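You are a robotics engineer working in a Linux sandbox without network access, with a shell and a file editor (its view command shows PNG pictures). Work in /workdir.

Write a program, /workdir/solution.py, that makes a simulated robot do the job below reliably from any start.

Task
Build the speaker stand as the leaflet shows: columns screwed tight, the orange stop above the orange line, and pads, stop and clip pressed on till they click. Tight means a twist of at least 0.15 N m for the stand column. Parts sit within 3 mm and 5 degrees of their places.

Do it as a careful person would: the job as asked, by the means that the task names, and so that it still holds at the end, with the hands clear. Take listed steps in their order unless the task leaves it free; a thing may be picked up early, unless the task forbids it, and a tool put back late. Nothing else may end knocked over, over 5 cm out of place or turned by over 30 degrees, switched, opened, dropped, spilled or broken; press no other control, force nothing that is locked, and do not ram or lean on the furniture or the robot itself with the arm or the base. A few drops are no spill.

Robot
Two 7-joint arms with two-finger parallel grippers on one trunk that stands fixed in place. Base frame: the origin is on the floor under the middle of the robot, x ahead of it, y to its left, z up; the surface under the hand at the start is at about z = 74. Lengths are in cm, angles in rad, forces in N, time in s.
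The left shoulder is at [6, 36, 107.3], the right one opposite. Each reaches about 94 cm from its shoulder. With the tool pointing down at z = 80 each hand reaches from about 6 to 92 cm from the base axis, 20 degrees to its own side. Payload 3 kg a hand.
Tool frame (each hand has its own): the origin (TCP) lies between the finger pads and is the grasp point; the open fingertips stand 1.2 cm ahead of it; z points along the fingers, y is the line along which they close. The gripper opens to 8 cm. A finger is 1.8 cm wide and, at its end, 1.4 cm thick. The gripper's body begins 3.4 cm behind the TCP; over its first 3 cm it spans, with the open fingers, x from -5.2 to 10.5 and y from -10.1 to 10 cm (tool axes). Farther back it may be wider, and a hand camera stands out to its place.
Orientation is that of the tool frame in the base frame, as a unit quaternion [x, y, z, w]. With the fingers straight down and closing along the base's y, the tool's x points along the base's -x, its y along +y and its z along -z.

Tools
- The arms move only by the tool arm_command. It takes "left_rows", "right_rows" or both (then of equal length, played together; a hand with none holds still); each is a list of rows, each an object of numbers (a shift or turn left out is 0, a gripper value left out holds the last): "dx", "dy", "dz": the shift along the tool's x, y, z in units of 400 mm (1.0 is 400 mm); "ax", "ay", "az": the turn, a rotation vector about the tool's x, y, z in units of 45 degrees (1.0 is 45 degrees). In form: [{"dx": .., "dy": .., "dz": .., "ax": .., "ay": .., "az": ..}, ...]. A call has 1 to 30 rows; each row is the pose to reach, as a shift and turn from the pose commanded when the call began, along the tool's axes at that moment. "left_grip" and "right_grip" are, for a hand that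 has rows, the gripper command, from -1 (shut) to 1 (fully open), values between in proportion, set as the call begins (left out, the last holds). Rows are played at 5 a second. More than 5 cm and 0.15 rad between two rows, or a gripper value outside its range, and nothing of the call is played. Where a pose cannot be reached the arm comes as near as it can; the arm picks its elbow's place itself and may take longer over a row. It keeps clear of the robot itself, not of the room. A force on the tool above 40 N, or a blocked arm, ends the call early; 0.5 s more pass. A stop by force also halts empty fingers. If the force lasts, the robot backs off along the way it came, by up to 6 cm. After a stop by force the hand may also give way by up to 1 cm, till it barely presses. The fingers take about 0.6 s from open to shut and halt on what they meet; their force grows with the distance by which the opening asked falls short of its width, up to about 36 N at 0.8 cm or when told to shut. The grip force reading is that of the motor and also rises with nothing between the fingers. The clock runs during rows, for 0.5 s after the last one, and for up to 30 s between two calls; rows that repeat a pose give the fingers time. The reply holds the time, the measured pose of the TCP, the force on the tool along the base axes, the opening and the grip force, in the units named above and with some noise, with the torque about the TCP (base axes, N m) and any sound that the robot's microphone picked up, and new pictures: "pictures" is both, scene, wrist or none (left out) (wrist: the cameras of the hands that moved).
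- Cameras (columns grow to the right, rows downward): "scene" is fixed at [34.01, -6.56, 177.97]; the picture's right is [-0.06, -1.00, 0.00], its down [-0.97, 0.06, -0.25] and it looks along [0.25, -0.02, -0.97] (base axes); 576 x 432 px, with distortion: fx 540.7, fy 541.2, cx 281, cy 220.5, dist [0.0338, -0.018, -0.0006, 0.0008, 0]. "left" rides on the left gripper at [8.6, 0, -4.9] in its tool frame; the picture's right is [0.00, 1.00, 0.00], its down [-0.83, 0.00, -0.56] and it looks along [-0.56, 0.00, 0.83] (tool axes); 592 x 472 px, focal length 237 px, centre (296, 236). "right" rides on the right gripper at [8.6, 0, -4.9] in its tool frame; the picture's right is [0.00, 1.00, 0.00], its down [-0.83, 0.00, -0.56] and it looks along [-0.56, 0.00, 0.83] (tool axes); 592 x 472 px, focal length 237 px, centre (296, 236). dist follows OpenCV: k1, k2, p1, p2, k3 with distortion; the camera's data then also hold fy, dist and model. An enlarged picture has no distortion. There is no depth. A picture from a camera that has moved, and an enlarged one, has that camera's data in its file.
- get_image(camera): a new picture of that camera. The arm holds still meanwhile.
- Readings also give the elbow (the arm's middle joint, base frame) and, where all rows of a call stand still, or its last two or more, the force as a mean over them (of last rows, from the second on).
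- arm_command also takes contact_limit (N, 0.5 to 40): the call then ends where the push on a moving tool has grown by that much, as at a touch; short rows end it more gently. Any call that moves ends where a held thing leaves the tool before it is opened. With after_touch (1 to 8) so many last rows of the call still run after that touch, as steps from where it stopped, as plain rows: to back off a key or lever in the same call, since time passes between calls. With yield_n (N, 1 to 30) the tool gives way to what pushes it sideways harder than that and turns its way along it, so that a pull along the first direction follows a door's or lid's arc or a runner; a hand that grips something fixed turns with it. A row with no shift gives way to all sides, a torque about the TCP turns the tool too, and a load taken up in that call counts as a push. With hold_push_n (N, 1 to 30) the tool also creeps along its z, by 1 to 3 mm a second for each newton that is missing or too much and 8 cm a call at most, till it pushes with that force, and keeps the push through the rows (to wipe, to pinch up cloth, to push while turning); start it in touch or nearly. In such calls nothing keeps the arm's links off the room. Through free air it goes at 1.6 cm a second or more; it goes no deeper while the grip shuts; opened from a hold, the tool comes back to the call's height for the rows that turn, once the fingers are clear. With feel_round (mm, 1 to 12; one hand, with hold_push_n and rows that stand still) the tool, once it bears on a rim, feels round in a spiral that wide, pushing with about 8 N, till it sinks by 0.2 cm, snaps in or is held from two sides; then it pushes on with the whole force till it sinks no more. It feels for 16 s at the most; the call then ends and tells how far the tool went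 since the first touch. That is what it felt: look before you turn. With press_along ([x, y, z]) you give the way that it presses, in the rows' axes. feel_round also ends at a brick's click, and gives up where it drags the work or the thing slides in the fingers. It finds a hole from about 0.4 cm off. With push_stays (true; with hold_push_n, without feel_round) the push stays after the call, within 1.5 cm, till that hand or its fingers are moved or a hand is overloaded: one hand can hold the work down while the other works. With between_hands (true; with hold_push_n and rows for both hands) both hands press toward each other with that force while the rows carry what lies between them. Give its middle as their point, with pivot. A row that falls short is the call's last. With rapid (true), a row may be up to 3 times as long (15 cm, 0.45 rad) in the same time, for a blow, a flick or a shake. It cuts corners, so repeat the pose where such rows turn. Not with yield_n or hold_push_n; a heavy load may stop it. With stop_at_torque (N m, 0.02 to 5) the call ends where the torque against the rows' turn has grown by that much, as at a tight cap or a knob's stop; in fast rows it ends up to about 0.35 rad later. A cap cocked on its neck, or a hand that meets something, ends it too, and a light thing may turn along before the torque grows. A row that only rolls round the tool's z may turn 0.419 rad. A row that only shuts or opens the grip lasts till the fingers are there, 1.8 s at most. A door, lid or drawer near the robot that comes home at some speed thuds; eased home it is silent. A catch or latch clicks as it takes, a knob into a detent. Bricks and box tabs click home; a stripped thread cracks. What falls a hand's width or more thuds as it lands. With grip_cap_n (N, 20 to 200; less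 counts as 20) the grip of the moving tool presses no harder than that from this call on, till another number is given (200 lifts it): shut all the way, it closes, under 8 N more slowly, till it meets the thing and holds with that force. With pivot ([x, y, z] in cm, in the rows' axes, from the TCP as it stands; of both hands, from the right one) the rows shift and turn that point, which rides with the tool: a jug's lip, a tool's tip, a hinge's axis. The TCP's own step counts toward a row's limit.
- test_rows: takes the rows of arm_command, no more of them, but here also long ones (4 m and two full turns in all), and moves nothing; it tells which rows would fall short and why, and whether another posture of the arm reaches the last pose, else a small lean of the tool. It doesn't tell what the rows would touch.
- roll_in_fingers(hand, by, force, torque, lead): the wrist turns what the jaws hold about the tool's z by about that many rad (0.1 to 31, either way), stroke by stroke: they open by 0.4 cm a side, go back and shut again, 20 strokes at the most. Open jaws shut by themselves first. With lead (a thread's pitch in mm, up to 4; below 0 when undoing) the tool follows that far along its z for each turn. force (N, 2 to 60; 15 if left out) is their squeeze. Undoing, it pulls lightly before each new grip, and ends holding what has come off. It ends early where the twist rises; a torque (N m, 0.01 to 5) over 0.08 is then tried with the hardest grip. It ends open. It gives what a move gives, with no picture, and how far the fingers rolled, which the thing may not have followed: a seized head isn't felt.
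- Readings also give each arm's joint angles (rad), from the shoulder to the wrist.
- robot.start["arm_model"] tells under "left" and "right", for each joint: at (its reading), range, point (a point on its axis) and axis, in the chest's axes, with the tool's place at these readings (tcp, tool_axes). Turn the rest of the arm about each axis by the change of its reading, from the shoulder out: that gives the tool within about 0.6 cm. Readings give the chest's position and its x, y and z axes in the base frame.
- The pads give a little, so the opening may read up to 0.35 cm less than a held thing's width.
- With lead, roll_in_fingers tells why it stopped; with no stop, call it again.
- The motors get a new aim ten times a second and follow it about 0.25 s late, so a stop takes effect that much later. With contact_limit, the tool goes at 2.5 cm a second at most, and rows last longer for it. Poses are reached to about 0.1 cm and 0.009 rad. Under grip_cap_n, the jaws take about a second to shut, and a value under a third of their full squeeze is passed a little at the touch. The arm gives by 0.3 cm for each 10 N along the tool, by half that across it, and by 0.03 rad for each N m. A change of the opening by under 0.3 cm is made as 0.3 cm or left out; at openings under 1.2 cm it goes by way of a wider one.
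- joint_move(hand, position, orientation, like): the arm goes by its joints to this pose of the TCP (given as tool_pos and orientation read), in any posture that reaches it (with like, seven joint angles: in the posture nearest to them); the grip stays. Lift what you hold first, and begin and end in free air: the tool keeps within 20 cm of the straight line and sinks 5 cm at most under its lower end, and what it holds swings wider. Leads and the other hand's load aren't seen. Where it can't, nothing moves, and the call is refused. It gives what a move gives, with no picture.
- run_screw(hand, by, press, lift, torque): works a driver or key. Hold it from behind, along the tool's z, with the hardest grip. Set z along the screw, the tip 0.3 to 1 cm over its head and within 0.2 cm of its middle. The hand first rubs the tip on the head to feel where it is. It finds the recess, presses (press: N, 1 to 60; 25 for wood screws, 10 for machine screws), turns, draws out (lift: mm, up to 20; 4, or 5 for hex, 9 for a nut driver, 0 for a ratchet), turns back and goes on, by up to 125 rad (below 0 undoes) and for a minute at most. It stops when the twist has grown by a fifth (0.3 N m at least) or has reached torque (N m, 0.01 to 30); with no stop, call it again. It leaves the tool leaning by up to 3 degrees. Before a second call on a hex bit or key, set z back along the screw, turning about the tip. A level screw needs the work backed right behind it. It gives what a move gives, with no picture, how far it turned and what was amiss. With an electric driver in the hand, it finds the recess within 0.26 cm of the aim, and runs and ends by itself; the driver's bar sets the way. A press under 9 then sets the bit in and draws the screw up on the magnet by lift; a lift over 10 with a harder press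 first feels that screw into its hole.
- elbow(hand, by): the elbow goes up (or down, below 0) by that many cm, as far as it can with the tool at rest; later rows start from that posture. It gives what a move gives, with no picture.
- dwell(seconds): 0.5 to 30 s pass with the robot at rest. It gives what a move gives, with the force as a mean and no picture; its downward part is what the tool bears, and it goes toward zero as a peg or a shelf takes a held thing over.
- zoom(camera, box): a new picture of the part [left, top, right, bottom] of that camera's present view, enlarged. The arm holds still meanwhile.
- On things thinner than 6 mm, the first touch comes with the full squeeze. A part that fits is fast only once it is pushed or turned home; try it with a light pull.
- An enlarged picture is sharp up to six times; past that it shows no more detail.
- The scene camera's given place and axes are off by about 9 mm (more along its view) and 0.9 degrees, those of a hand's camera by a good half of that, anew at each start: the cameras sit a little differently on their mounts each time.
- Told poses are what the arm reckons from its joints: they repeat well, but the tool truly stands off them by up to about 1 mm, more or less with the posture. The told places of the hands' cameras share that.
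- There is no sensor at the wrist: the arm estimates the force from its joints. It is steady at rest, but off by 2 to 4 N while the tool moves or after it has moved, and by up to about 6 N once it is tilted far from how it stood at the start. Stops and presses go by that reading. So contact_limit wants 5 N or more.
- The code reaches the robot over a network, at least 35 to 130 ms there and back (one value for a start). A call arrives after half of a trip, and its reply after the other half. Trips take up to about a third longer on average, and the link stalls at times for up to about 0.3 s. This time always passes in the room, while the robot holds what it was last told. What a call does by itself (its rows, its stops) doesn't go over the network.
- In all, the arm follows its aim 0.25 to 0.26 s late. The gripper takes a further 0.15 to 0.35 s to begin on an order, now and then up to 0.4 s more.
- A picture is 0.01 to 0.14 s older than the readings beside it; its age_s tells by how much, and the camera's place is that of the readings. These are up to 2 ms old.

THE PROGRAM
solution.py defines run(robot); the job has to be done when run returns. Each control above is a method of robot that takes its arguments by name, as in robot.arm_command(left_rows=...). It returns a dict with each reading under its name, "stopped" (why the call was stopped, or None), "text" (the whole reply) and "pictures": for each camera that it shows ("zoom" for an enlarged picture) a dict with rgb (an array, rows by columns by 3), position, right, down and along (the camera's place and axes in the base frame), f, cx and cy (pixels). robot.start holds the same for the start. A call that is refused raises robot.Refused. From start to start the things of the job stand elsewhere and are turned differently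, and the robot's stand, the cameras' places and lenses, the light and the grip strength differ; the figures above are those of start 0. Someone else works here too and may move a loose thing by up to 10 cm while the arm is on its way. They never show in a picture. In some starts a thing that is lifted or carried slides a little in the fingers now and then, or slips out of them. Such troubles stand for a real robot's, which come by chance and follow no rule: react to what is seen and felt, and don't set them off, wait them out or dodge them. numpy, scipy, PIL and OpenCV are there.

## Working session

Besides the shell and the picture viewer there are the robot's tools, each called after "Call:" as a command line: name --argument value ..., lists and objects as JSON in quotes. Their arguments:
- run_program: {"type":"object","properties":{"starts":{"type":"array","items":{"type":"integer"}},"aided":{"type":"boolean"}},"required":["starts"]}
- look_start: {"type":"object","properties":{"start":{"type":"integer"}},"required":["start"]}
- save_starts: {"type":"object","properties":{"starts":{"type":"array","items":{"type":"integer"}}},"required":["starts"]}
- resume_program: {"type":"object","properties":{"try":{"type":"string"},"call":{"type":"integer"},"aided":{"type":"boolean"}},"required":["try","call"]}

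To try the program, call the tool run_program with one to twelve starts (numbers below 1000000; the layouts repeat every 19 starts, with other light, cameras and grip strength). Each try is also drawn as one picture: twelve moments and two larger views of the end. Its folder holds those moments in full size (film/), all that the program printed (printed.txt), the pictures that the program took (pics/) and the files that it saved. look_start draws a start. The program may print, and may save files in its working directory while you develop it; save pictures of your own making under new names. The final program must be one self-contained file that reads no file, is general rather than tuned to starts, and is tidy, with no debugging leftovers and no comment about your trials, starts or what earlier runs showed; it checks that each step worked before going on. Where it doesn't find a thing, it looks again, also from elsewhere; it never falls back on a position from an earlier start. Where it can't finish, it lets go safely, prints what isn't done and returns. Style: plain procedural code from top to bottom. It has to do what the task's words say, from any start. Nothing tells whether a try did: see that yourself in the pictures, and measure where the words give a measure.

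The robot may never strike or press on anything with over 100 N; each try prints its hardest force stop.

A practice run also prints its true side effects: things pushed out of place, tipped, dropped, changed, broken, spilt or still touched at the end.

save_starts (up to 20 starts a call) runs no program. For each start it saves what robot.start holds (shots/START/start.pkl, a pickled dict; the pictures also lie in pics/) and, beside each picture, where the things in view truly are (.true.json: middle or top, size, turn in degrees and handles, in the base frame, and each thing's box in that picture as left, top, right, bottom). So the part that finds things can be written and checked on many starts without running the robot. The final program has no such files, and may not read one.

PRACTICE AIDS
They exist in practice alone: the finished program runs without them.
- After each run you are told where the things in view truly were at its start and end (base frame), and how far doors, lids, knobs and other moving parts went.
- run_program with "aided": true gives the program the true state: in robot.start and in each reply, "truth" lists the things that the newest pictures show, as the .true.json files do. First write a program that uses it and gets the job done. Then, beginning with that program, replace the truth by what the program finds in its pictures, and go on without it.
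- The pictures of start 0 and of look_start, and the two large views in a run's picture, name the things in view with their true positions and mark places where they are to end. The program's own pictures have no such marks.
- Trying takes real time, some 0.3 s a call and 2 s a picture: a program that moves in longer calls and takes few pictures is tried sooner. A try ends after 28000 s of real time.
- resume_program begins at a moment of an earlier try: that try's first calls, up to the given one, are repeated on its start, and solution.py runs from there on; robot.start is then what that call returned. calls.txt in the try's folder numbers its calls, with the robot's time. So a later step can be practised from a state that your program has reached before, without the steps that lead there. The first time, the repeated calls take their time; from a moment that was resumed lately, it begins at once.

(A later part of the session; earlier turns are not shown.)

```bash
cd /workdir && wc -l src/*.py && cat src/a_shapes.py src/b_vision.py
```

```text
   61 src/a_shapes.py
  202 src/b_vision.py
  136 src/c_world.py
  159 src/d_arms.py
  162 src/e_look.py
  383 src/f_work.py
 1103 total
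"""Builds the speaker stand: clip, columns, rings, top frame, cork pads and front stop, in the leaflet's order.

Every thing is known by its shape and is found by laying that shape's edges on the hand cameras' pictures.
Lengths are in cm, angles in rad. A pose is a place and a matrix whose columns are the thing's axes.
"""
import cv2
import numpy as np
from scipy.optimize import least_squares
from scipy.spatial.transform import Rotation

X, Y, Z = np.eye(3)
CORNERS = [(1, 1), (1, -1), (-1, 1), (-1, -1)]
SOLID, HOLLOW, PAINTED = 1, -1, 0
TABLE = 74.0


# ---------------------------------------------------------------- shapes

def box(role, x, y, z0, z1, width, depth):
    return role, False, np.array([x, y, (z0 + z1) / 2]), np.array([width, depth, z1 - z0]) / 2


def rod(role, x, y, z0, z1, diameter):
    return role, True, np.array([x, y, (z0 + z1) / 2]), np.array([diameter, diameter, z1 - z0]) / 2


def walls(width, depth, height, across, along):
    return ([box(SOLID, s * (width - across) / 2, 0, 0, height, across, depth) for s in (-1, 1)]
            + [box(SOLID, 0, s * (depth - along) / 2, 0, height, width - across, along) for s in (-1, 1)])


INSERTS = [np.array([6.76 * a, 4.82 * b, 0]) for a, b in CORNERS]
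STUDS = [np.array([6.76 * a, 8.31 * b, 0.6]) for a, b in CORNERS]
CLIP_SEAT, FRAME_SEAT, STOP_SEAT = np.array([0, 8.2, 0]), np.array([0, 0, 8.4]), np.array([0, -8.92, 0.6])
PEGS = [box(SOLID, x, -8.92, 0.6, 1.33, 0.6, 0.6) for x in (-2.2, 2.2)]
TRAY = [box(SOLID, 0, 0, 0, 0.4, 25.7, 29.7)] + walls(25.7, 29.7, 1.4, 0.5, 0.5)
BARE_SHAPES = {
    'plate': [box(SOLID, 0, 0, -1.4, 0, 17.4, 20), box(SOLID, 0, 8.2, 0, 0.72, 0.8, 0.8),
              box(PAINTED, 0, -9.34, 0, 0, 8.04, 0.44)]
    + [rod(PAINTED, x, y, 0, 0, d) for x, y, _ in INSERTS for d in (0.76, 1.52)],
    'frame': walls(17, 20, 0.6, 3.5, 3.17) + PEGS + [rod(HOLLOW, x, y, 0, 0.6, 0.94) for x, y, _ in INSERTS]
    + [rod(SOLID, x, y, 0.6, 1.33, 0.6) for x, y, _ in STUDS],
    'pegs': PEGS,
    'column': [rod(SOLID, 0, 0, 0, 7, 2.4), rod(SOLID, 0, 0, 7, 9.38, 0.78)],
    'ring': [rod(SOLID, 0, 0, 0, 1.4, 2.8), rod(HOLLOW, 0, 0, 0, 1.4, 0.88)],
    'pad': [rod(SOLID, 0, 0, 0, 1.4, 3.0), rod(HOLLOW, 0, 0, 0, 0.85, 0.8)],
    'stop': [box(SOLID, 0, 0, 0, 2.6, 7, 1.4)] + [box(HOLLOW, x, 0, 0, 0.85, 0.75, 0.75) for x in (-2.2, 2.2)],
    'clip': [box(SOLID, 0, 0, 0, 2.8, 2.6, 1.6), box(HOLLOW, 0, 0, 1.31, 2.41, 1.0, 1.6),
             box(HOLLOW, 0, 0, 2.41, 2.8, 0.6, 1.6), box(HOLLOW, 0, 0, 0, 0.85, 0.9, 0.9)],
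    'column tray': TRAY + [rod(SOLID, x, 9.5, 0.4, 1.4, 3.2) for x in (-9, -3, 3, 9)],
    'frame tray': TRAY + [box(SOLID, 0, y, 0.4, 1.8, 20, 0.9) for y in (-1, -6)],
    'leaflet': [box(SOLID, 0, 0.15, 0, 29.7, 42, 0.3), box(PAINTED, 0, 0, 1.3, 9.9, 40, 0),
                box(PAINTED, 0, 0, 1.3, 18.6, 13.4, 0)],
    'basket': walls(23, 30, 7, 0.4, 0.4),
    'hand': [box(SOLID, 0, 0, -3, 1.2, 3, 5), box(SOLID, 2.5, 0, -12, -2.5, 18, 22), rod(SOLID, 0, 0, -38, -10, 16)],
}
SIZES = {'clip': (2.6, 1.6, 2.8), 'column': (2.4, 2.4, 7), 'ring': (2.8, 2.8, 1.4), 'pad': (3, 3, 1.4),
         'stop': (7, 1.4, 2.6)}
ROUND, CLICKING = ('column', 'ring', 'pad'), ('clip', 'pad', 'stop')
ENTRY = {'clip': 0.72, 'column': 0.85, 'ring': 2.38, 'frame': 1.0, 'pad': 0.73, 'stop': 0.73}
SHAPES, CREASES = {}, {}


# ---------------------------------------------------------------- geometry

def turn(vector):
    return Rotation.from_rotvec(vector).as_matrix()


def wrap(angle, period=2 * np.pi):
    return (angle + period / 2) % period - period / 2


def heading(vector):
    return np.arctan2(vector[1], vector[0])


def lattice(xs, ys, zs):
    return np.stack(np.meshgrid(xs, ys, zs), -1).reshape(-1, 3).astype(float)


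def unit(vectors):
    return vectors / np.maximum(np.linalg.norm(vectors, axis=-1, keepdims=True), 1e-9)


def inside(shape, points):
    """Which of the points, given in the shape's own axes, lie in its material."""
    filled = np.zeros(points.shape[:-1], bool)
    for role, is_round, middle, half in shape:
        if role != PAINTED:
            x, y, z = (np.abs(points[..., k] - middle[k]) for k in range(3))
            within = (z < half[2]) & (x * x + y * y < half[0] ** 2 if is_round else (x < half[0]) & (y < half[1]))
            filled = filled | within if role == SOLID else filled & ~within
    return filled


def creases(shape):
    """Points along the shape's edges and painted lines, with the edge's direction at each."""
    found = []
    for role, is_round, middle, half in shape:
        lines = []
        if is_round:
            angles = np.linspace(0, 2 * np.pi, int(14 + 12 * half[0]), endpoint=False)
            out = np.stack([np.cos(angles), np.sin(angles), 0 * angles], 1)
            lines = [(middle + out * half + Z * z, np.cross(Z, out), out) for z in {-half[2], half[2]}]
        else:
            for k in np.flatnonzero(half):
                along, a, b = np.roll(np.eye(3), -k, 0)
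                count = int(np.clip(half[k] * 6, 3, 26))
                steps = ((np.arange(count) + 0.5) / count * 2 - 1)[:, None] * along * half
                for corner in {tuple((i * a + j * b) * half + 0.0) for i, j in CORNERS}:
                    lines.append((middle + corner + steps, along + 0 * steps, a + 0 * steps))
        for points, along, out in lines:
            around = sum(inside(shape, points + 0.02 * (i * out + j * np.cross(along, out))) * 1 for i, j in CORNERS)
            found.append(np.hstack([points, along])[(around % 2 == 1) | (role == PAINTED)])
    return np.vstack(found)


def blocked(shape, points, eye, margin):
    """Which points the shape's solids hide from eye, all in the shape's own axes."""
    rays, hidden = unit(eye - points) + 1e-9, np.zeros(len(points), bool)
    for role, is_round, middle, half in shape:
        if role == SOLID:
            start = points - middle
            low, high = (-half - start) / rays, (half - start) / rays
            enter, leave = np.minimum(low, high).max(1), np.maximum(low, high).min(1)
            if is_round:
                flat = (rays[:, :2] ** 2).sum(1)
                nearest = -(start * rays)[:, :2].sum(1) / flat
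                spare = half[0] ** 2 - ((start + nearest[:, None] * rays)[:, :2] ** 2).sum(1)
                chord = np.sqrt(np.maximum(spare, 0) / flat)
                enter, leave = np.maximum(enter, nearest - chord), np.minimum(leave, nearest + chord)
            hidden |= np.minimum(leave, np.linalg.norm(eye - points, axis=1)) > np.maximum(enter, margin) + 0.03
    return hidden


def outline(kind, eye):
    """The edge points and directions of a part that can be seen from eye, all in the part's own axes."""
    shape, found = SHAPES[kind], [CREASES[kind]]
    for role, is_round, middle, half in shape:
        distance = np.linalg.norm((eye - middle)[:2])
        if role == SOLID and is_round and distance > 1.5 * half[0]:
            count = int(np.clip(half[2] * 6, 3, 26))
            steps = ((np.arange(count) + 0.5) / count * 2 - 1)[:, None] * Z * half
            for side in (-1, 1):
                angle = heading(eye - middle) + side * np.arccos(half[0] / distance)
                found.append(np.hstack([middle + half * [np.cos(angle), np.sin(angle), 0] + steps, Z + 0 * steps]))
    found = np.vstack(found)
    found = found[~blocked(shape, found[:, :3], eye, 0.03)]
    return found[:, :3], found[:, 3:]


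# ---------------------------------------------------------------- pictures

def project(view, points):
    """Pixel places (column, row) and depths of points in a view."""
    local = (points - view['eye']) @ view['axes'].T
    depth = np.maximum(local[..., 2:], 0.5)
    return view['centre'] + view['f'] * local[..., :2] / depth, depth[..., 0]


def sample(image, pixels):
    """The image at pixel places given as a table of rows and columns."""
    return cv2.remap(image, pixels.astype(np.float32), None, cv2.INTER_LINEAR, borderMode=cv2.BORDER_REPLICATE)


def unhidden(view, points):
    """Which points lie in the picture and are not covered by the camera's own gripper."""
    pixels, depth = project(view, points)
    place, axes = view['tool']
    local, eye = (points - place) @ axes, (view['eye'] - place) @ axes
    seen = (pixels > 4).all(-1) & (pixels < np.array(view['image'].shape[1::-1]) - 5).all(-1) & (depth > 2)
    for x in (1.0, 0.0, -1.0):
        share = (eye[0] - x) / np.maximum(eye[0] - local[..., :1], 1e-6)
        crossing = eye + (local - eye) * share
        y, z = np.abs(crossing[..., 1]) - view['opening'] / 2, crossing[..., 2]
        bend = np.clip(-z - 0.8, 0, 3)
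        finger = (z < 1.35) & (y > 0.3 * bend - 0.12) & (y < 1.5 + 0.6 * bend)
        seen &= ~((share[..., 0] < 1) & (finger | (z < -3.3)))
    return seen


def edges_in(view, kind, place, axes):
    """A part's visible edge points at a pose: in the room, in the picture, and their normals in the picture."""
    points, along = outline(kind, (view['eye'] - place) @ axes)
    points, along = place + points @ axes.T, along @ axes.T
    pixels, depth = project(view, points)
    along = (project(view, points + 0.01 * along)[0] - pixels) * depth[:, None] / (0.01 * view['f'])
    keep = np.linalg.norm(along, axis=1) > 0.25
    return points[keep], pixels[keep], unit(along[keep])[:, ::-1] * [1, -1]


def steps_across(view, pixels, normals, reach, grain):
    """Along each normal: offsets in pixels, and how much each looks like the middle of an edge (0 to 1)."""
    count = int(reach / grain * 2) + 5
    offsets = np.arange(-count, count + 1) * grain / 2
    lines = pixels[:, None] + offsets[:, None] * normals[:, None]
    along = normals[:, None, ::-1] * [1, -1]
    profile = sum(sample(view['image'], lines + along * k * grain) for k in (-3, -2, -1, 0, 1, 2, 3)) / 7
    profile = cv2.GaussianBlur(profile, (9, 1), 1.6)
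    slope = np.linalg.norm(profile[:, 2:] - profile[:, :-2], axis=2)
    before, here, after = slope[:, :-2], slope[:, 1:-1], slope[:, 2:]
    shift = 0.5 * (after - before) / np.maximum(2 * here - before - after, 1e-9)
    strength = here ** 2 / (here ** 2 + 0.045 ** 2) * ((here > before) & (here >= after))
    return offsets[2:-2] + np.clip(shift, -0.5, 0.5) * grain / 2, strength


def fit(view, kind, place, axes, play, reach=0.4, play_axes=np.eye(3)):
    """Moves a part's pose till its edges lie on those of the picture.

    play is how far the pose may be off: three shifts (cm) and three turns (rad) along play_axes.
    Returns the pose and the share of the part's edges that were found there.
    """
    moved, share = np.zeros(6), 0.0
    for width in (reach, reach / 2, min(reach / 4, 0.15), 0.08):
        points, pixels, normals = edges_in(view, kind, place, axes)
        keep = unhidden(view, points)
        for thing in view['screens']:
            if thing['kind'] != kind and (thing['kind'], kind) != ('frame', 'pegs'):
                local = (np.vstack([points, view['eye']]) - thing['place']) @ thing['axes']
                keep &= ~blocked(SHAPES[thing['kind']], local[:-1], local[-1], 0.6)
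        if keep.sum() < max(20, len(keep) / (2.5 if kind in SIZES else 8)):
            return place, axes, 0.0
        points, pixels, normals = points[keep], pixels[keep], normals[keep]
        scale = view['f'] / project(view, points)[1]
        grain = max(1.0, np.median(scale) * 0.03)
        fine = max(0.8 * grain, np.median(scale) * 0.035)
        wide = max(width * np.median(scale), 2 * fine)
        offsets, strength = steps_across(view, pixels, normals, 1.5 * wide, grain)
        pull = np.stack([((project(view, points + 0.01 * d)[0] - pixels) * normals).sum(1) for d in np.eye(3)], 1) * 100
        jacobian = np.hstack([pull @ play_axes, np.cross(points - place, pull) @ play_axes])
        step, stiffness = np.zeros(6), 1 / np.square(play)
        for blur in np.geomspace(wide * 0.7, max(wide * 0.3, fine), 6):
            miss = offsets - (jacobian @ step)[:, None]
            near = strength * np.exp(-0.5 * (miss / blur) ** 2)
            weight = near / (near.sum(1, keepdims=True) + 0.2) / (3 * blur ** 2)
            step = np.linalg.solve((jacobian.T * weight.sum(1)) @ jacobian + np.diag(stiffness),
                                   jacobian.T @ (weight * offsets).sum(1) - stiffness * moved)
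        moved += step
        place, axes, share = place + play_axes @ step[:3], turn(play_axes @ step[3:]) @ axes, near.max(1).mean()
    return place, axes, share


def search(view, kind, rests, middle, reach, step):
    """Tries a part in each rest pose (offset, axes) on a level grid round middle; gives the best poses, best first."""
    shrink = min(1.0, 1.6 / step * project(view, middle)[1] / view['f'])
    small = cv2.GaussianBlur(cv2.resize(view['image'], None, fx=shrink, fy=shrink, interpolation=cv2.INTER_AREA), (5, 5), 0.7)
    dy, dx = np.gradient(small, axis=(0, 1))
    field = np.dstack([(dx * dx - dy * dy).sum(2), 2 * (dx * dy).sum(2)]) / ((dx * dx + dy * dy).sum(2, keepdims=True) + 0.04 ** 2)
    field = np.pad(field, ((1, 1), (1, 1), (0, 0)))
    grid = lattice(*[np.arange(-reach, reach + step, step)] * 2, 0)
    grid = middle + grid[np.linalg.norm(grid, axis=1) <= reach]
    found = []
    for offset, axes in rests:
        points, _, normals = edges_in(view, kind, middle + offset, axes)
        keep = np.flatnonzero(unhidden(view, points))
        if len(keep) > max(20, len(points) / 8):
            keep = keep[::1 + len(keep) // 150]
            pixels = (project(view, grid[:, None] + (points[keep] - middle))[0] + 0.5) * shrink + 0.5
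            x, y = normals[keep].T
            scores = (sample(field, pixels) * np.stack([x * x - y * y, 2 * x * y], 1)).sum(2).mean(1)
            found.append((scores.max(), grid[scores.argmax()] + offset, axes))
    return sorted(found, key=lambda entry: -entry[0])
```

```bash
cd /workdir && cat src/c_world.py src/d_arms.py
```

```text
# ---------------------------------------------------------------- recognising things

THINGS = []
FOUND = {'plate': 0.4, 'frame': 0.4, 'column': 0.5, 'ring': 0.5, 'pad': 0.5, 'stop': 0.5, 'clip': 0.5,
         'column tray': 0.35, 'frame tray': 0.35, 'leaflet': 0.3, 'basket': 0.3}


def known(*kinds):
    return [thing for thing in THINGS if thing['kind'] in kinds]


def all_but(*things):
    return [thing for thing in THINGS if not any(thing is left_out for left_out in things)]


def middle_of(thing):
    return thing['place'] + thing['axes'][:, 2] * SIZES.get(thing['kind'], (0, 0, 0))[2] / 2


def points_of(thing):
    return thing['place'] + CREASES[thing['kind']][:, :3] @ thing['axes'].T


def gaps(points, things):
    """For each solid of the things, how near the points come to it (below 0: how deep they are in it)."""
    found = [9.0]
    for thing in things:
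        local = (points - thing['place']) @ thing['axes']
        low, high = local.min(0), local.max(0)
        for role, is_round, middle, half in SHAPES[thing['kind']]:
            if role == SOLID and (np.maximum(low - middle, middle - high) - half).max() < 3:
                out = np.abs(local - middle)
                out = np.stack([np.hypot(out[:, 0], out[:, 1]), out[:, 2]], 1) - half[1:] if is_round else out - half
                found.append((np.linalg.norm(np.maximum(out, 0), axis=1) + np.minimum(out.max(1), 0)).min())
    return np.array(found)


def levels_at(place):
    """The heights of the level faces on which a small part could lie at this place."""
    levels, covered = [], False
    for kind, half, rise in (('plate', (8.7, 10), 0), ('column tray', (13, 15), 0.4), ('frame tray', (13, 15), 0.4),
                             ('frame', (8.5, 10), 0.6)):
        thing = known(kind)[0]
        if (np.abs((place - thing['place']) @ thing['axes'])[:2] < half).all():
            levels.append(thing['place'][2] + rise)
            covered |= kind != 'frame'
    return levels if covered else [TABLE] + levels


def resting(kind, axes):
    """The offset of a small part's place from the point of a level under its middle, when it touches that level."""
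    return Z * (np.abs(axes[2]) @ SIZES[kind]) / 2 - axes[:, 2] * SIZES[kind][2] / 2


def rests_of(kind, toppled):
    """The ways a thing may stand or lie, as (offset from the point of the level under its middle, axes)."""
    def turned(first, last, step, tip=np.eye(3)):
        return [turn(Z * np.radians(angle)) @ tip for angle in np.arange(first, last, step)]

    if kind not in SIZES:
        every = {'plate': turned(0, 360, 3), 'frame': turned(0, 180, 3), 'basket': turned(-102, -77, 3),
                 'leaflet': turned(-108, -71, 3, turn(-0.49 * X))}.get(kind, turned(-106, -73, 2))
        return [(0 * Z, axes) for axes in every]
    step, last = {'clip': 12, 'stop': 6, 'column': 5}.get(kind, 15), 1 if kind in ROUND else 180
    every = turned(0, last, step)
    if toppled or kind == 'clip':
        every += turned(0, 360, step, turn(X * np.pi / 2))
    if toppled and kind in CLICKING:
        every += turned(0, last, step, turn(X * np.pi))
    if toppled and kind == 'clip':
        every += turned(0, 360, step, turn(Y * np.pi / 2))
    return [(resting(kind, axes), axes) for axes in every]


def tinted(view, kind):
    """Where the picture has the colour of this kind of part."""
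    red, green, blue = np.moveaxis(cv2.blur(view['image'], (3, 3)), 2, 0)
    warm, yellow = red - green, green - blue
    return {'ring': (warm < -0.17) & (yellow < -0.2), 'stop': warm > 0.33,
            'pad': (warm > 0.14) & (warm < 0.4) & (yellow > 0.18),
            'column': (np.abs(warm) < 0.16) & (yellow > -0.15) & (yellow < 0.3),
            'clip': (np.abs(warm) < 0.12) & (yellow > -0.12) & (yellow < 0.2) & (green > 4)
            }[kind].astype(np.float32)


def recognise(view, kind, rests, middle, reach, least=0.0, rise=0.1):
    """The thing that fits the picture best within reach of middle; its 'share' tells how well."""
    small = kind in SIZES
    play = [0.5, 0.5, 0.3, 0.03, 0.03, 0.1] if kind == 'frame' else [0.5, 0.5, rise, 0.01, 0.01, 0.1]
    best = dict(kind=kind, place=middle, axes=np.eye(3), share=0.0)
    for score, place, axes in search(view, kind, rests, middle, reach, 0.2 if small or reach < 3 else 0.45)[:3]:
        if score > least:
            place, axes, share = fit(view, kind, place, axes, play, 0.3 if small else 0.6)
            if share > best['share']:
                best.update(place=place, axes=axes, share=share)
    return best


def recheck(view, thing, reach=1.5, rise=0.1):
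    """Recognises a thing near the pose that it is thought to have."""
    angles = (0,) if thing['kind'] in ROUND else (0, -0.15, 0.15) if thing['kind'] in SIZES else (0, -0.04, 0.04)
    return recognise(view, thing['kind'], [(0 * Z, turn(Z * angle) @ thing['axes']) for angle in angles],
                     thing['place'], reach, rise=rise)


def distinctness(view, thing, colour):
    """From 0 to 1, how well a small part has its own colour and stands out from what is round it."""
    pixels, depth = project(view, points_of(thing))
    body = cv2.fillConvexPoly(np.zeros(colour.shape, np.uint8), cv2.convexHull(pixels.astype(np.int32)), 1)
    away = cv2.distanceTransform(1 - body, cv2.DIST_L2, 3) * depth.mean() / view['f']
    around = view['image'][(away > 0.2) & (away < 0.8)] - np.median(view['image'][body > 0], axis=0)
    differs = (np.linalg.norm(around - around.mean(1, keepdims=True) * 0.6, axis=1) > 0.07).mean()
    return min(1, 2 * colour[body > 0].mean()) * np.clip((differs - 0.4) / 0.4, 0, 1)


def scan(view, kind, middle, reach, toppled):
    """Whatever in the picture looks like a thing of this kind within reach of middle."""
    rests = rests_of(kind, toppled)
    if kind not in SIZES:
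        levels = {'plate': [1.4], 'frame': [1.7, 10] if toppled else [1.7]}.get(kind, [0])
        return [recognise(view, kind, rests, np.r_[middle[:2], TABLE + level], reach) for level in levels]
    colour, found = tinted(view, kind), []
    dy, dx = np.gradient(cv2.GaussianBlur(view['image'], (0, 0), 1.2), axis=(0, 1))
    busy = np.float32(np.sqrt((dx * dx + dy * dy).sum(2)) > 0.03) * cv2.dilate(colour, np.ones((3, 3)))
    patch = lattice(*[np.linspace(-2, 2, 17)] * 2, 1)[None]
    for shift in lattice(*[np.arange(-reach, reach + 1, 3)] * 2, 0):
        for level in levels_at(middle + shift):
            spot = np.r_[(middle + shift)[:2], level]
            pixels = project(view, spot + patch)[0]
            if unhidden(view, spot + Z) and sample(colour, pixels).mean() > 0.06 and sample(busy, pixels).mean() > 0.04:
                standing = [(offset + Z * (kind == 'column' and axes[2, 2] > 0.5), axes) for offset, axes in rests]
                found.append(recognise(view, kind, standing, spot, 2.3, 0.2))
    return [dict(thing, share=thing['share'] * distinctness(view, thing, colour)) for thing in found
            if thing['share'] > 0.3 and gaps(middle_of(thing)[None], known('plate', 'frame')).min() > -0.45]


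# ---------------------------------------------------------------- moving the arms

ARMS, SHUNNED = [], []
FINGER = np.vstack([lattice((-0.9, 0, 0.9), (0, thick / 2, thick), z)
                    for z, thick in ((1.2, 1.4), (0.2, 1.4), (-0.8, 1.5), (-2, 2.2), (-3, 2.8))])
BODY = np.vstack([lattice(np.linspace(-3.2, 3.2, 5), np.linspace(-10, 10, 13), -3.4),
                  lattice(np.linspace(4.5, 10.5, 5), np.linspace(-4.5, 4.5, 7), -3.4),
                  lattice((-5.2, 5.2), np.linspace(-10, 10, 7), (-6.4, -10)), lattice(10.5, (-4.5, 0, 4.5), -8),
                  lattice((-5, 0, 5), (-5, 0, 5), np.arange(-14, -38, -4))])
LONGEST_STRETCH = 71.3
YAWS = np.radians(np.arange(0, 360, 15))


def other(arm):
    return ARMS[arm is ARMS[0]]


def down(yaw, tilt=0.0):
    """Tool axes with the fingers downward; a tilt above 0 raises the camera's side."""
    return turn(Z * yaw) @ np.diag([-1.0, 1.0, -1.0]) @ turn(Y * tilt)


def stretch_of(arm, place, axes):
    """How far the wrist has to be from the shoulder for this pose of the tool."""
    flange = (place - 20.7 * axes[:, 2] - arm['shoulder']) @ axes
    return np.hypot(np.hypot(flange[0], flange[1]) - 8.8, flange[2])


def swing_of(arm, place, axes):
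    """How far the wrist stands from the middle of its roll at this pose of the tool."""
    return wrap(heading(axes[:, 1]) - np.pi / 2 - heading(place - arm['shoulder']) + arm['side'] * np.pi / 4)


def effort(arm, place, axes, opening, things):
    """A cost for a pose of the tool: it grows near the arm's limits and near the things, and is infinite beyond."""
    if abs(axes[2, 1]) > 0.12 or axes[2, 2] > -0.2:
        return np.inf
    tilt, stretch, swing = np.arccos(min(-axes[2, 2], 1)), stretch_of(arm, place, axes), swing_of(arm, place, axes)
    if stretch > LONGEST_STRETCH or abs(swing) > 2.7 - 0.5 * tilt:
        return np.inf
    finger = FINGER + Y * opening / 2
    fingers = gaps(place + np.vstack([finger, finger * [1, -1, 1]]) @ axes.T, things)
    body = gaps(place + BODY @ axes.T, things)
    if fingers.min() < -0.15 or body.min() < 0.3:
        return np.inf
    failed = sum(name == arm['name'] and np.linalg.norm(place - where) < 8 and np.trace(axes.T @ how) > 2.8
                 for name, where, how in SHUNNED)
    return (4 * tilt + 0.2 * swing ** 2 + 0.1 * max(stretch - 65, 0) ** 2 + 10 * failed
            + 20 * (np.maximum(0.6 - fingers, 0) ** 2).sum() + (np.maximum(2 - body, 0) ** 2).sum())


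def cheapest(options, what):
    """Of options that begin with a cost, the cheapest one without its cost."""
    best = min(options, key=lambda option: option[0], default=(np.inf,))
    if best[0] == np.inf:
        raise RuntimeError(f'no way to {what}')
    return best[1:]


def take_readings(reply):
    """Notes where the arms and their loads are; raises if a load has left the fingers."""
    for arm in ARMS:
        arm.update(place=np.array(reply[arm['name'] + '_tool_pos'], float), opening=reply[arm['name'] + '_opening'],
                   axes=Rotation.from_quat(reply[arm['name'] + '_orientation']).as_matrix())
    for arm in ARMS:
        part = arm['load']
        if part:
            part.update(place=arm['place'] + arm['axes'] @ arm['offset'], axes=arm['axes'] @ arm['lie'])
            if arm['opening'] < arm['width'] - 0.7:
                part['seen'], arm['load'] = False, None
                raise RuntimeError(f"the {part['kind']} slipped out of the fingers")
    return reply


def play(arm, rows, **options):
    """Plays rows for one arm and notes a click."""
    reply = arm['robot'].arm_command(**{arm['name'] + '_rows': rows}, **options)
    arm['clicked'] |= 'snap' in reply['text']
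    return take_readings(reply)


def set_fingers(arm, opening, most_force=200):
    play(arm, [{}], grip_cap_n=most_force, **{arm['name'] + '_grip': float(np.clip(opening / 4 - 1, -1, 1))})


def poses_between(arm, place, axes, end, end_axes, step):
    """Tool poses that take the tool, or its load, straight to the end, as far as the wrist and the reach allow."""
    spin = (swing_of(arm, end, end_axes) + heading(end - arm['shoulder'])
            - swing_of(arm, place, axes) - heading(place - arm['shoulder']))
    rest = Rotation.from_matrix(axes.T @ turn(-Z * spin) @ end_axes).as_rotvec()
    pivot = arm['offset'] if arm['load'] else np.zeros(3)
    way, poses = end + end_axes @ pivot - place - axes @ pivot, []
    count = 1 + int(max(np.linalg.norm(way) / step, (abs(spin) + np.linalg.norm(rest)) / 0.13))
    for share in np.arange(1, count + 1) / count:
        how = turn(Z * spin * share) @ axes @ turn(rest * share)
        where = place + (axes - how) @ pivot + way * share
        beyond = max(stretch_of(arm, where, how) - LONGEST_STRETCH - 0.3, 0)
        poses.append((where - 1.1 * beyond * unit((where - arm['shoulder']) * [1, 1, 0]), how))
    return poses


def slide(arm, place, axes, step=3.0, **options):
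    """Moves the tool straight toward a pose, step by step; gives the reason if it was stopped."""
    for _ in range(6):
        poses = poses_between(arm, arm['place'], arm['axes'], place, axes, step)
        rows = [np.r_[(where - arm['place']) @ arm['axes'] / 40,
                      Rotation.from_matrix(arm['axes'].T @ how).as_rotvec() / (np.pi / 4)] for where, how in poses[:23]]
        reply = play(arm, [dict(zip(('dx', 'dy', 'dz', 'ax', 'ay', 'az'), row.tolist())) for row in rows], **options)
        if reply['stopped'] or len(poses) <= 23 or 'out of reach' in reply['text']:
            return reply['stopped']


def move(arm, place, axes, step=3.0, slack=0.3, **options):
    """Moves the tool straight to a pose; raises, and shuns the pose from then on, if it does not get there."""
    for _ in range(3):
        stopped = slide(arm, place, axes, step, **options)
        if np.linalg.norm(arm['place'] - place) < slack and np.trace(arm['axes'].T @ axes) > 3 - (slack / 8) ** 2:
            return
        if stopped and ('contact_limit' not in options or arm['place'][2] < place[2]):
            break
    if stopped or np.linalg.norm(arm['place'] - place) > max(slack, 0.4) or np.trace(arm['axes'].T @ axes) < 2.99:
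        SHUNNED.append((arm['name'], place, axes))
        raise RuntimeError(f"the {arm['name']} hand did not get to its place")


def rise(arm, height):
    slide(arm, arm['place'] + Z * height, arm['axes'], 1.5)


def travel(arm, place, axes):
    """Goes up, across and down to a pose, at the lowest height that keeps the hand and its load clear."""
    finger = FINGER + Y * arm['opening'] / 2
    cloud = [BODY, finger, finger * [1, -1, 1]]
    if arm['load']:
        load = (points_of(arm['load']) - arm['place']) @ arm['axes']
        cloud += [load, load + arm['axes'][2] * -0.9]
    things, options = all_but(arm['load']) + [other(arm)], []
    for height in np.arange(max(arm['place'][2], place[2]), 112, 1.5):
        start, end = np.r_[arm['place'][:2], height], np.r_[place[:2], height]
        cost = 0.1 * height
        for where, how in poses_between(arm, start, arm['axes'], end, axes, 2.5):
            cost += (np.maximum(1.8 - gaps(where + np.vstack(cloud) @ how.T, things), 0) ** 2).sum()
        options.append((cost, start, end))
        if cost < 0.1 * height + 0.15:
            break
    start, end = cheapest(options, 'cross the table')
    if start[2] > arm['place'][2] + 0.3:
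        move(arm, start, arm['axes'], slack=5)
    if end[2] > place[2] + 0.3:
        move(arm, end, axes, slack=5)
    move(arm, place, axes)


def park(arm):
    place = np.array([40.0, 50 * arm['side'], 100])
    if np.linalg.norm(arm['place'] - place) > 2:
        travel(arm, place, down(0))
```

```bash
cd /workdir && cat src/e_look.py
```

```text
# ---------------------------------------------------------------- looking

def view_of(arm, picture):
    """A picture with the camera's pose as the robot tells it."""
    screens = known('plate', 'frame', 'leaflet', 'basket')
    return dict(eye=np.array(picture['position'], float), f=picture['f'], tool=(arm['place'], arm['axes']),
                axes=np.array([picture['right'], picture['down'], picture['along']], float),
                centre=np.array([picture['cx'], picture['cy']]) - 0.5, opening=arm['opening'],
                image=np.log(picture['rgb'].astype(np.float32) + 25),
                screens=[thing for thing in screens if thing['seen']] + [arm['load']] * bool(arm['load']) + [other(arm)])


def trimmed(view, trim):
    """The view with its camera shifted and turned on its mount by trim."""
    axes = view['tool'][1]
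    return dict(view, eye=view['eye'] + axes @ trim[:3], axes=view['axes'] @ turn(axes @ trim[3:6]).T)


def foresee(arm, place, axes):
    """The geometry of the whole view that the arm's camera has at a pose of the tool."""
    first = trimmed(arm['first view'], arm['trim'])
    change = axes @ first['tool'][1].T
    return dict(first, eye=place + change @ (first['eye'] - first['tool'][0]), axes=first['axes'] @ change.T,
                tool=(place, axes), opening=arm['opening'])


def photograph(arm, points):
    """A new picture of the arm's camera, enlarged to show these points."""
    whole = foresee(arm, arm['place'], arm['axes'])
    size = np.array(whole['image'].shape[1::-1], float)
    pixels = np.clip(project(whole, points)[0], 0, size)
    low, high = pixels.min(0), pixels.max(0)
    half = size * np.clip(1.15 * ((high - low) / size).max(), 0.17, 1) / 2
    centre = np.clip((low + high) / 2, half, size - half)
    corners = np.r_[centre - half, centre + half].round().astype(int).tolist()
    return view_of(arm, arm['robot'].zoom(camera=arm['name'], box=corners)['pictures']['zoom'])


def look(arm, points, margin=0.0):
    points = np.vstack([points + margin * (a * X + b * Y) for a, b in CORNERS])
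    return trimmed(photograph(arm, points), arm['trim'])


def go_to_look(arms, target, height, side=0.0, tilt=0.2):
    """Brings one of the arms to where its camera sees target from that height, from about that side; gives the arm."""
    area, options = target + lattice(*[np.linspace(-0.45, 0.45, 5) * height] * 2, 0), []
    for arm in arms:
        outward = unit((target - arm['shoulder']) * [1, 1, 0])
        for angle, lower, back in lattice(wrap(YAWS), (0, 0.25, 0.5), (0, 5, 10, 15)):
            axes = down(heading(outward) - arm['side'] * (side + angle), tilt - lower)
            view = foresee(arm, np.zeros(3), axes)
            ray = view['axes'][2] - 0.15 * view['axes'][1]
            place = target + ray * height / ray[2] - view['eye'] - back * outward
            cost = effort(arm, place, axes, 8, THINGS) + 4 * abs(angle) + 14 * lower + 0.4 * back
            if cost < np.inf:
                cost += 20 * np.mean(~unhidden(dict(foresee(arm, place, axes), opening=8), area))
                options.append((cost + 0.1 * abs(target[1] - 20 * arm['side']), arm, place, axes))
    arm, place, axes = cheapest(options, 'look there')
    park(other(arm))
    if np.linalg.norm(arm['place'] - place) > 3 or np.trace(arm['axes'].T @ axes) < 2.98:
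        travel(arm, place, axes)
    if arm['opening'] < 7:
        set_fingers(arm, 8)
    return arm


def face_frame(arm, frame):
    """Turns the frame's axes so that its pegs are where the picture shows them; tells whether that was plain."""
    ways, shares = (frame['axes'], frame['axes'] @ turn(Z * np.pi)), []
    for axes in ways:
        view = look(arm, points_of(dict(frame, kind='pegs', axes=axes)), 1.5)
        shares.append(fit(view, 'pegs', frame['place'], axes, [0.1, 0.1, 0.05, 0.002, 0.002, 0.005], 0.2)[2])
    frame['axes'] = ways[np.argmax(shares)]
    return max(shares) > 0.25 and 0 < min(shares) < 0.6 * max(shares)


def find(kind, middles, reach, arms=ARMS, toppled=False):
    """Looks round these places, from one side after another, till every thing of this kind has been seen."""
    for side, tilt in ((0, 0.15 if kind in ENTRY else -0.1), (1.6, 0.3), (-0.9, 0.1)):
        for middle in middles:
            missing = [thing for thing in known(kind) if not thing['seen']]
            if not missing:
                return
            target = np.r_[middle[:2], TABLE + 1]
            try:
                arm = go_to_look(arms, target, 33, side, tilt)
            except RuntimeError as trouble:
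                print(trouble)
                continue
            view = look(arm, target[None], reach + (2 if kind in SIZES else 12))
            found = scan(view, kind, target, reach, toppled)
            found += [recheck(view, thing, rise=0.3) for thing in missing if toppled]
            for thing in sorted(found, key=lambda thing: -thing['share']):
                fresh = all(np.linalg.norm(middle_of(thing) - middle_of(seen)) > (2.6 if seen['kind'] == kind else 1.2)
                            for seen in known(*SIZES) if seen['seen'] and kind in SIZES)
                if missing and thing['share'] > FOUND[kind] and fresh and (kind != 'frame' or face_frame(arm, thing)):
                    missing.pop(0).update(thing, seen=True, fast=False)


def locate(arm, thing, rise=0.1):
    """Corrects a thing's pose from a close look and tells by how much; raises if it is not there any more."""
    found = recheck(look(arm, points_of(thing), 1.5), thing, rise=rise)
    if found['share'] < 0.8 * FOUND[thing['kind']]:
        thing['seen'] = False
        raise RuntimeError(f"the {thing['kind']} is not where it was")
    moved = np.linalg.norm(found['place'] - thing['place'])
    thing.update(found)
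    return moved


def note_load(arm, part):
    arm.update(load=part, offset=(part['place'] - arm['place']) @ arm['axes'], lie=arm['axes'].T @ part['axes'])


def locate_load(arm):
    """Measures how the held part lies in the fingers."""
    part = arm['load']
    view = look(arm, points_of(part), 0.6)
    tries = [fit(view, part['kind'], part['place'] + arm['axes'][:, 2] * slid, part['axes'],
                 [0.15, 0.08, 0.25, 0.015, 0.04, 0.015], 0.3, arm['axes']) for slid in (0, 0.4, -0.4, 0.8)]
    place, axes, share = max(zip((0.05, 0, 0, 0), tries), key=lambda entry: entry[0] + entry[1][2])[1]
    if share < 0.3:
        raise RuntimeError(f"the {part['kind']} lies badly in the fingers")
    part.update(place=place, axes=axes)
    note_load(arm, part)


def calibrate(arm, plate):
    """Finds how the camera sits on its mount, and the plate's pose, from views of the plate from several sides."""
    views = []
    for side, tilt, height in ((0, 0.0, 28), (-1.1, 0.1, 20), (0, 0.6, 23), (0.3, -0.15, 17), (1.2, 0.1, 20), (2.4, 0.3, 24)):
        go_to_look([arm], plate['place'], height, side, tilt)
        views.append(photograph(arm, plate['place'] + lattice((-14, 14), (-14, 14), 0)))
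    marks = CREASES['plate'][CREASES['plate'][:, 2] == 0][::7, :3]

    def misses(guess):
        errors = [guess[:3] / 0.6, guess[3:6] / 0.01, [(guess[8] - TABLE - 1.4) / 0.02]]
        for view, shown, pixels, depth in sightings:
            expected = project(trimmed(view, guess), guess[6:9] + shown @ turn(Z * guess[9]).T)[0]
            errors.append(((expected - pixels) * depth[:, None] / view['f']).ravel() / 0.1)
        return np.concatenate(errors)

    guess = np.r_[np.zeros(6), plate['place'], heading(plate['axes'][:, 0])]
    for reach in (2.5, 0.6, 0.3):
        sightings = []
        rests = [(Z * z * reach, turn(Z * (guess[9] + angle))) for angle in (-0.03, 0, 0.03) for z in (-0.4, 0, 0.4)]
        for view in views:
            seen = trimmed(view, guess)
            tries = [fit(seen, 'plate', place, axes, [1, 1, 1, 0.02, 0.02, 0.05])
                     for _, place, axes in search(seen, 'plate', rests, guess[6:9], reach, 0.25)[:3]]
            place, axes, share = max(tries, key=lambda entry: entry[2], default=(0, 0, 0))
            if share > FOUND['plate']:
                shown = marks[unhidden(seen, place + marks @ axes.T)]
                sightings.append((view, shown, *project(seen, place + shown @ axes.T)))
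        guess = least_squares(misses, guess, loss='soft_l1').x
    if len(sightings) < 5 or np.sqrt(np.mean(misses(guess)[7:] ** 2)) > 0.6:
        plate['seen'] = False
        raise RuntimeError('the views of the plate do not agree')
    arm['trim'] = guess[:6]
    plate.update(place=guess[6:9], axes=turn(Z * guess[9]))
```

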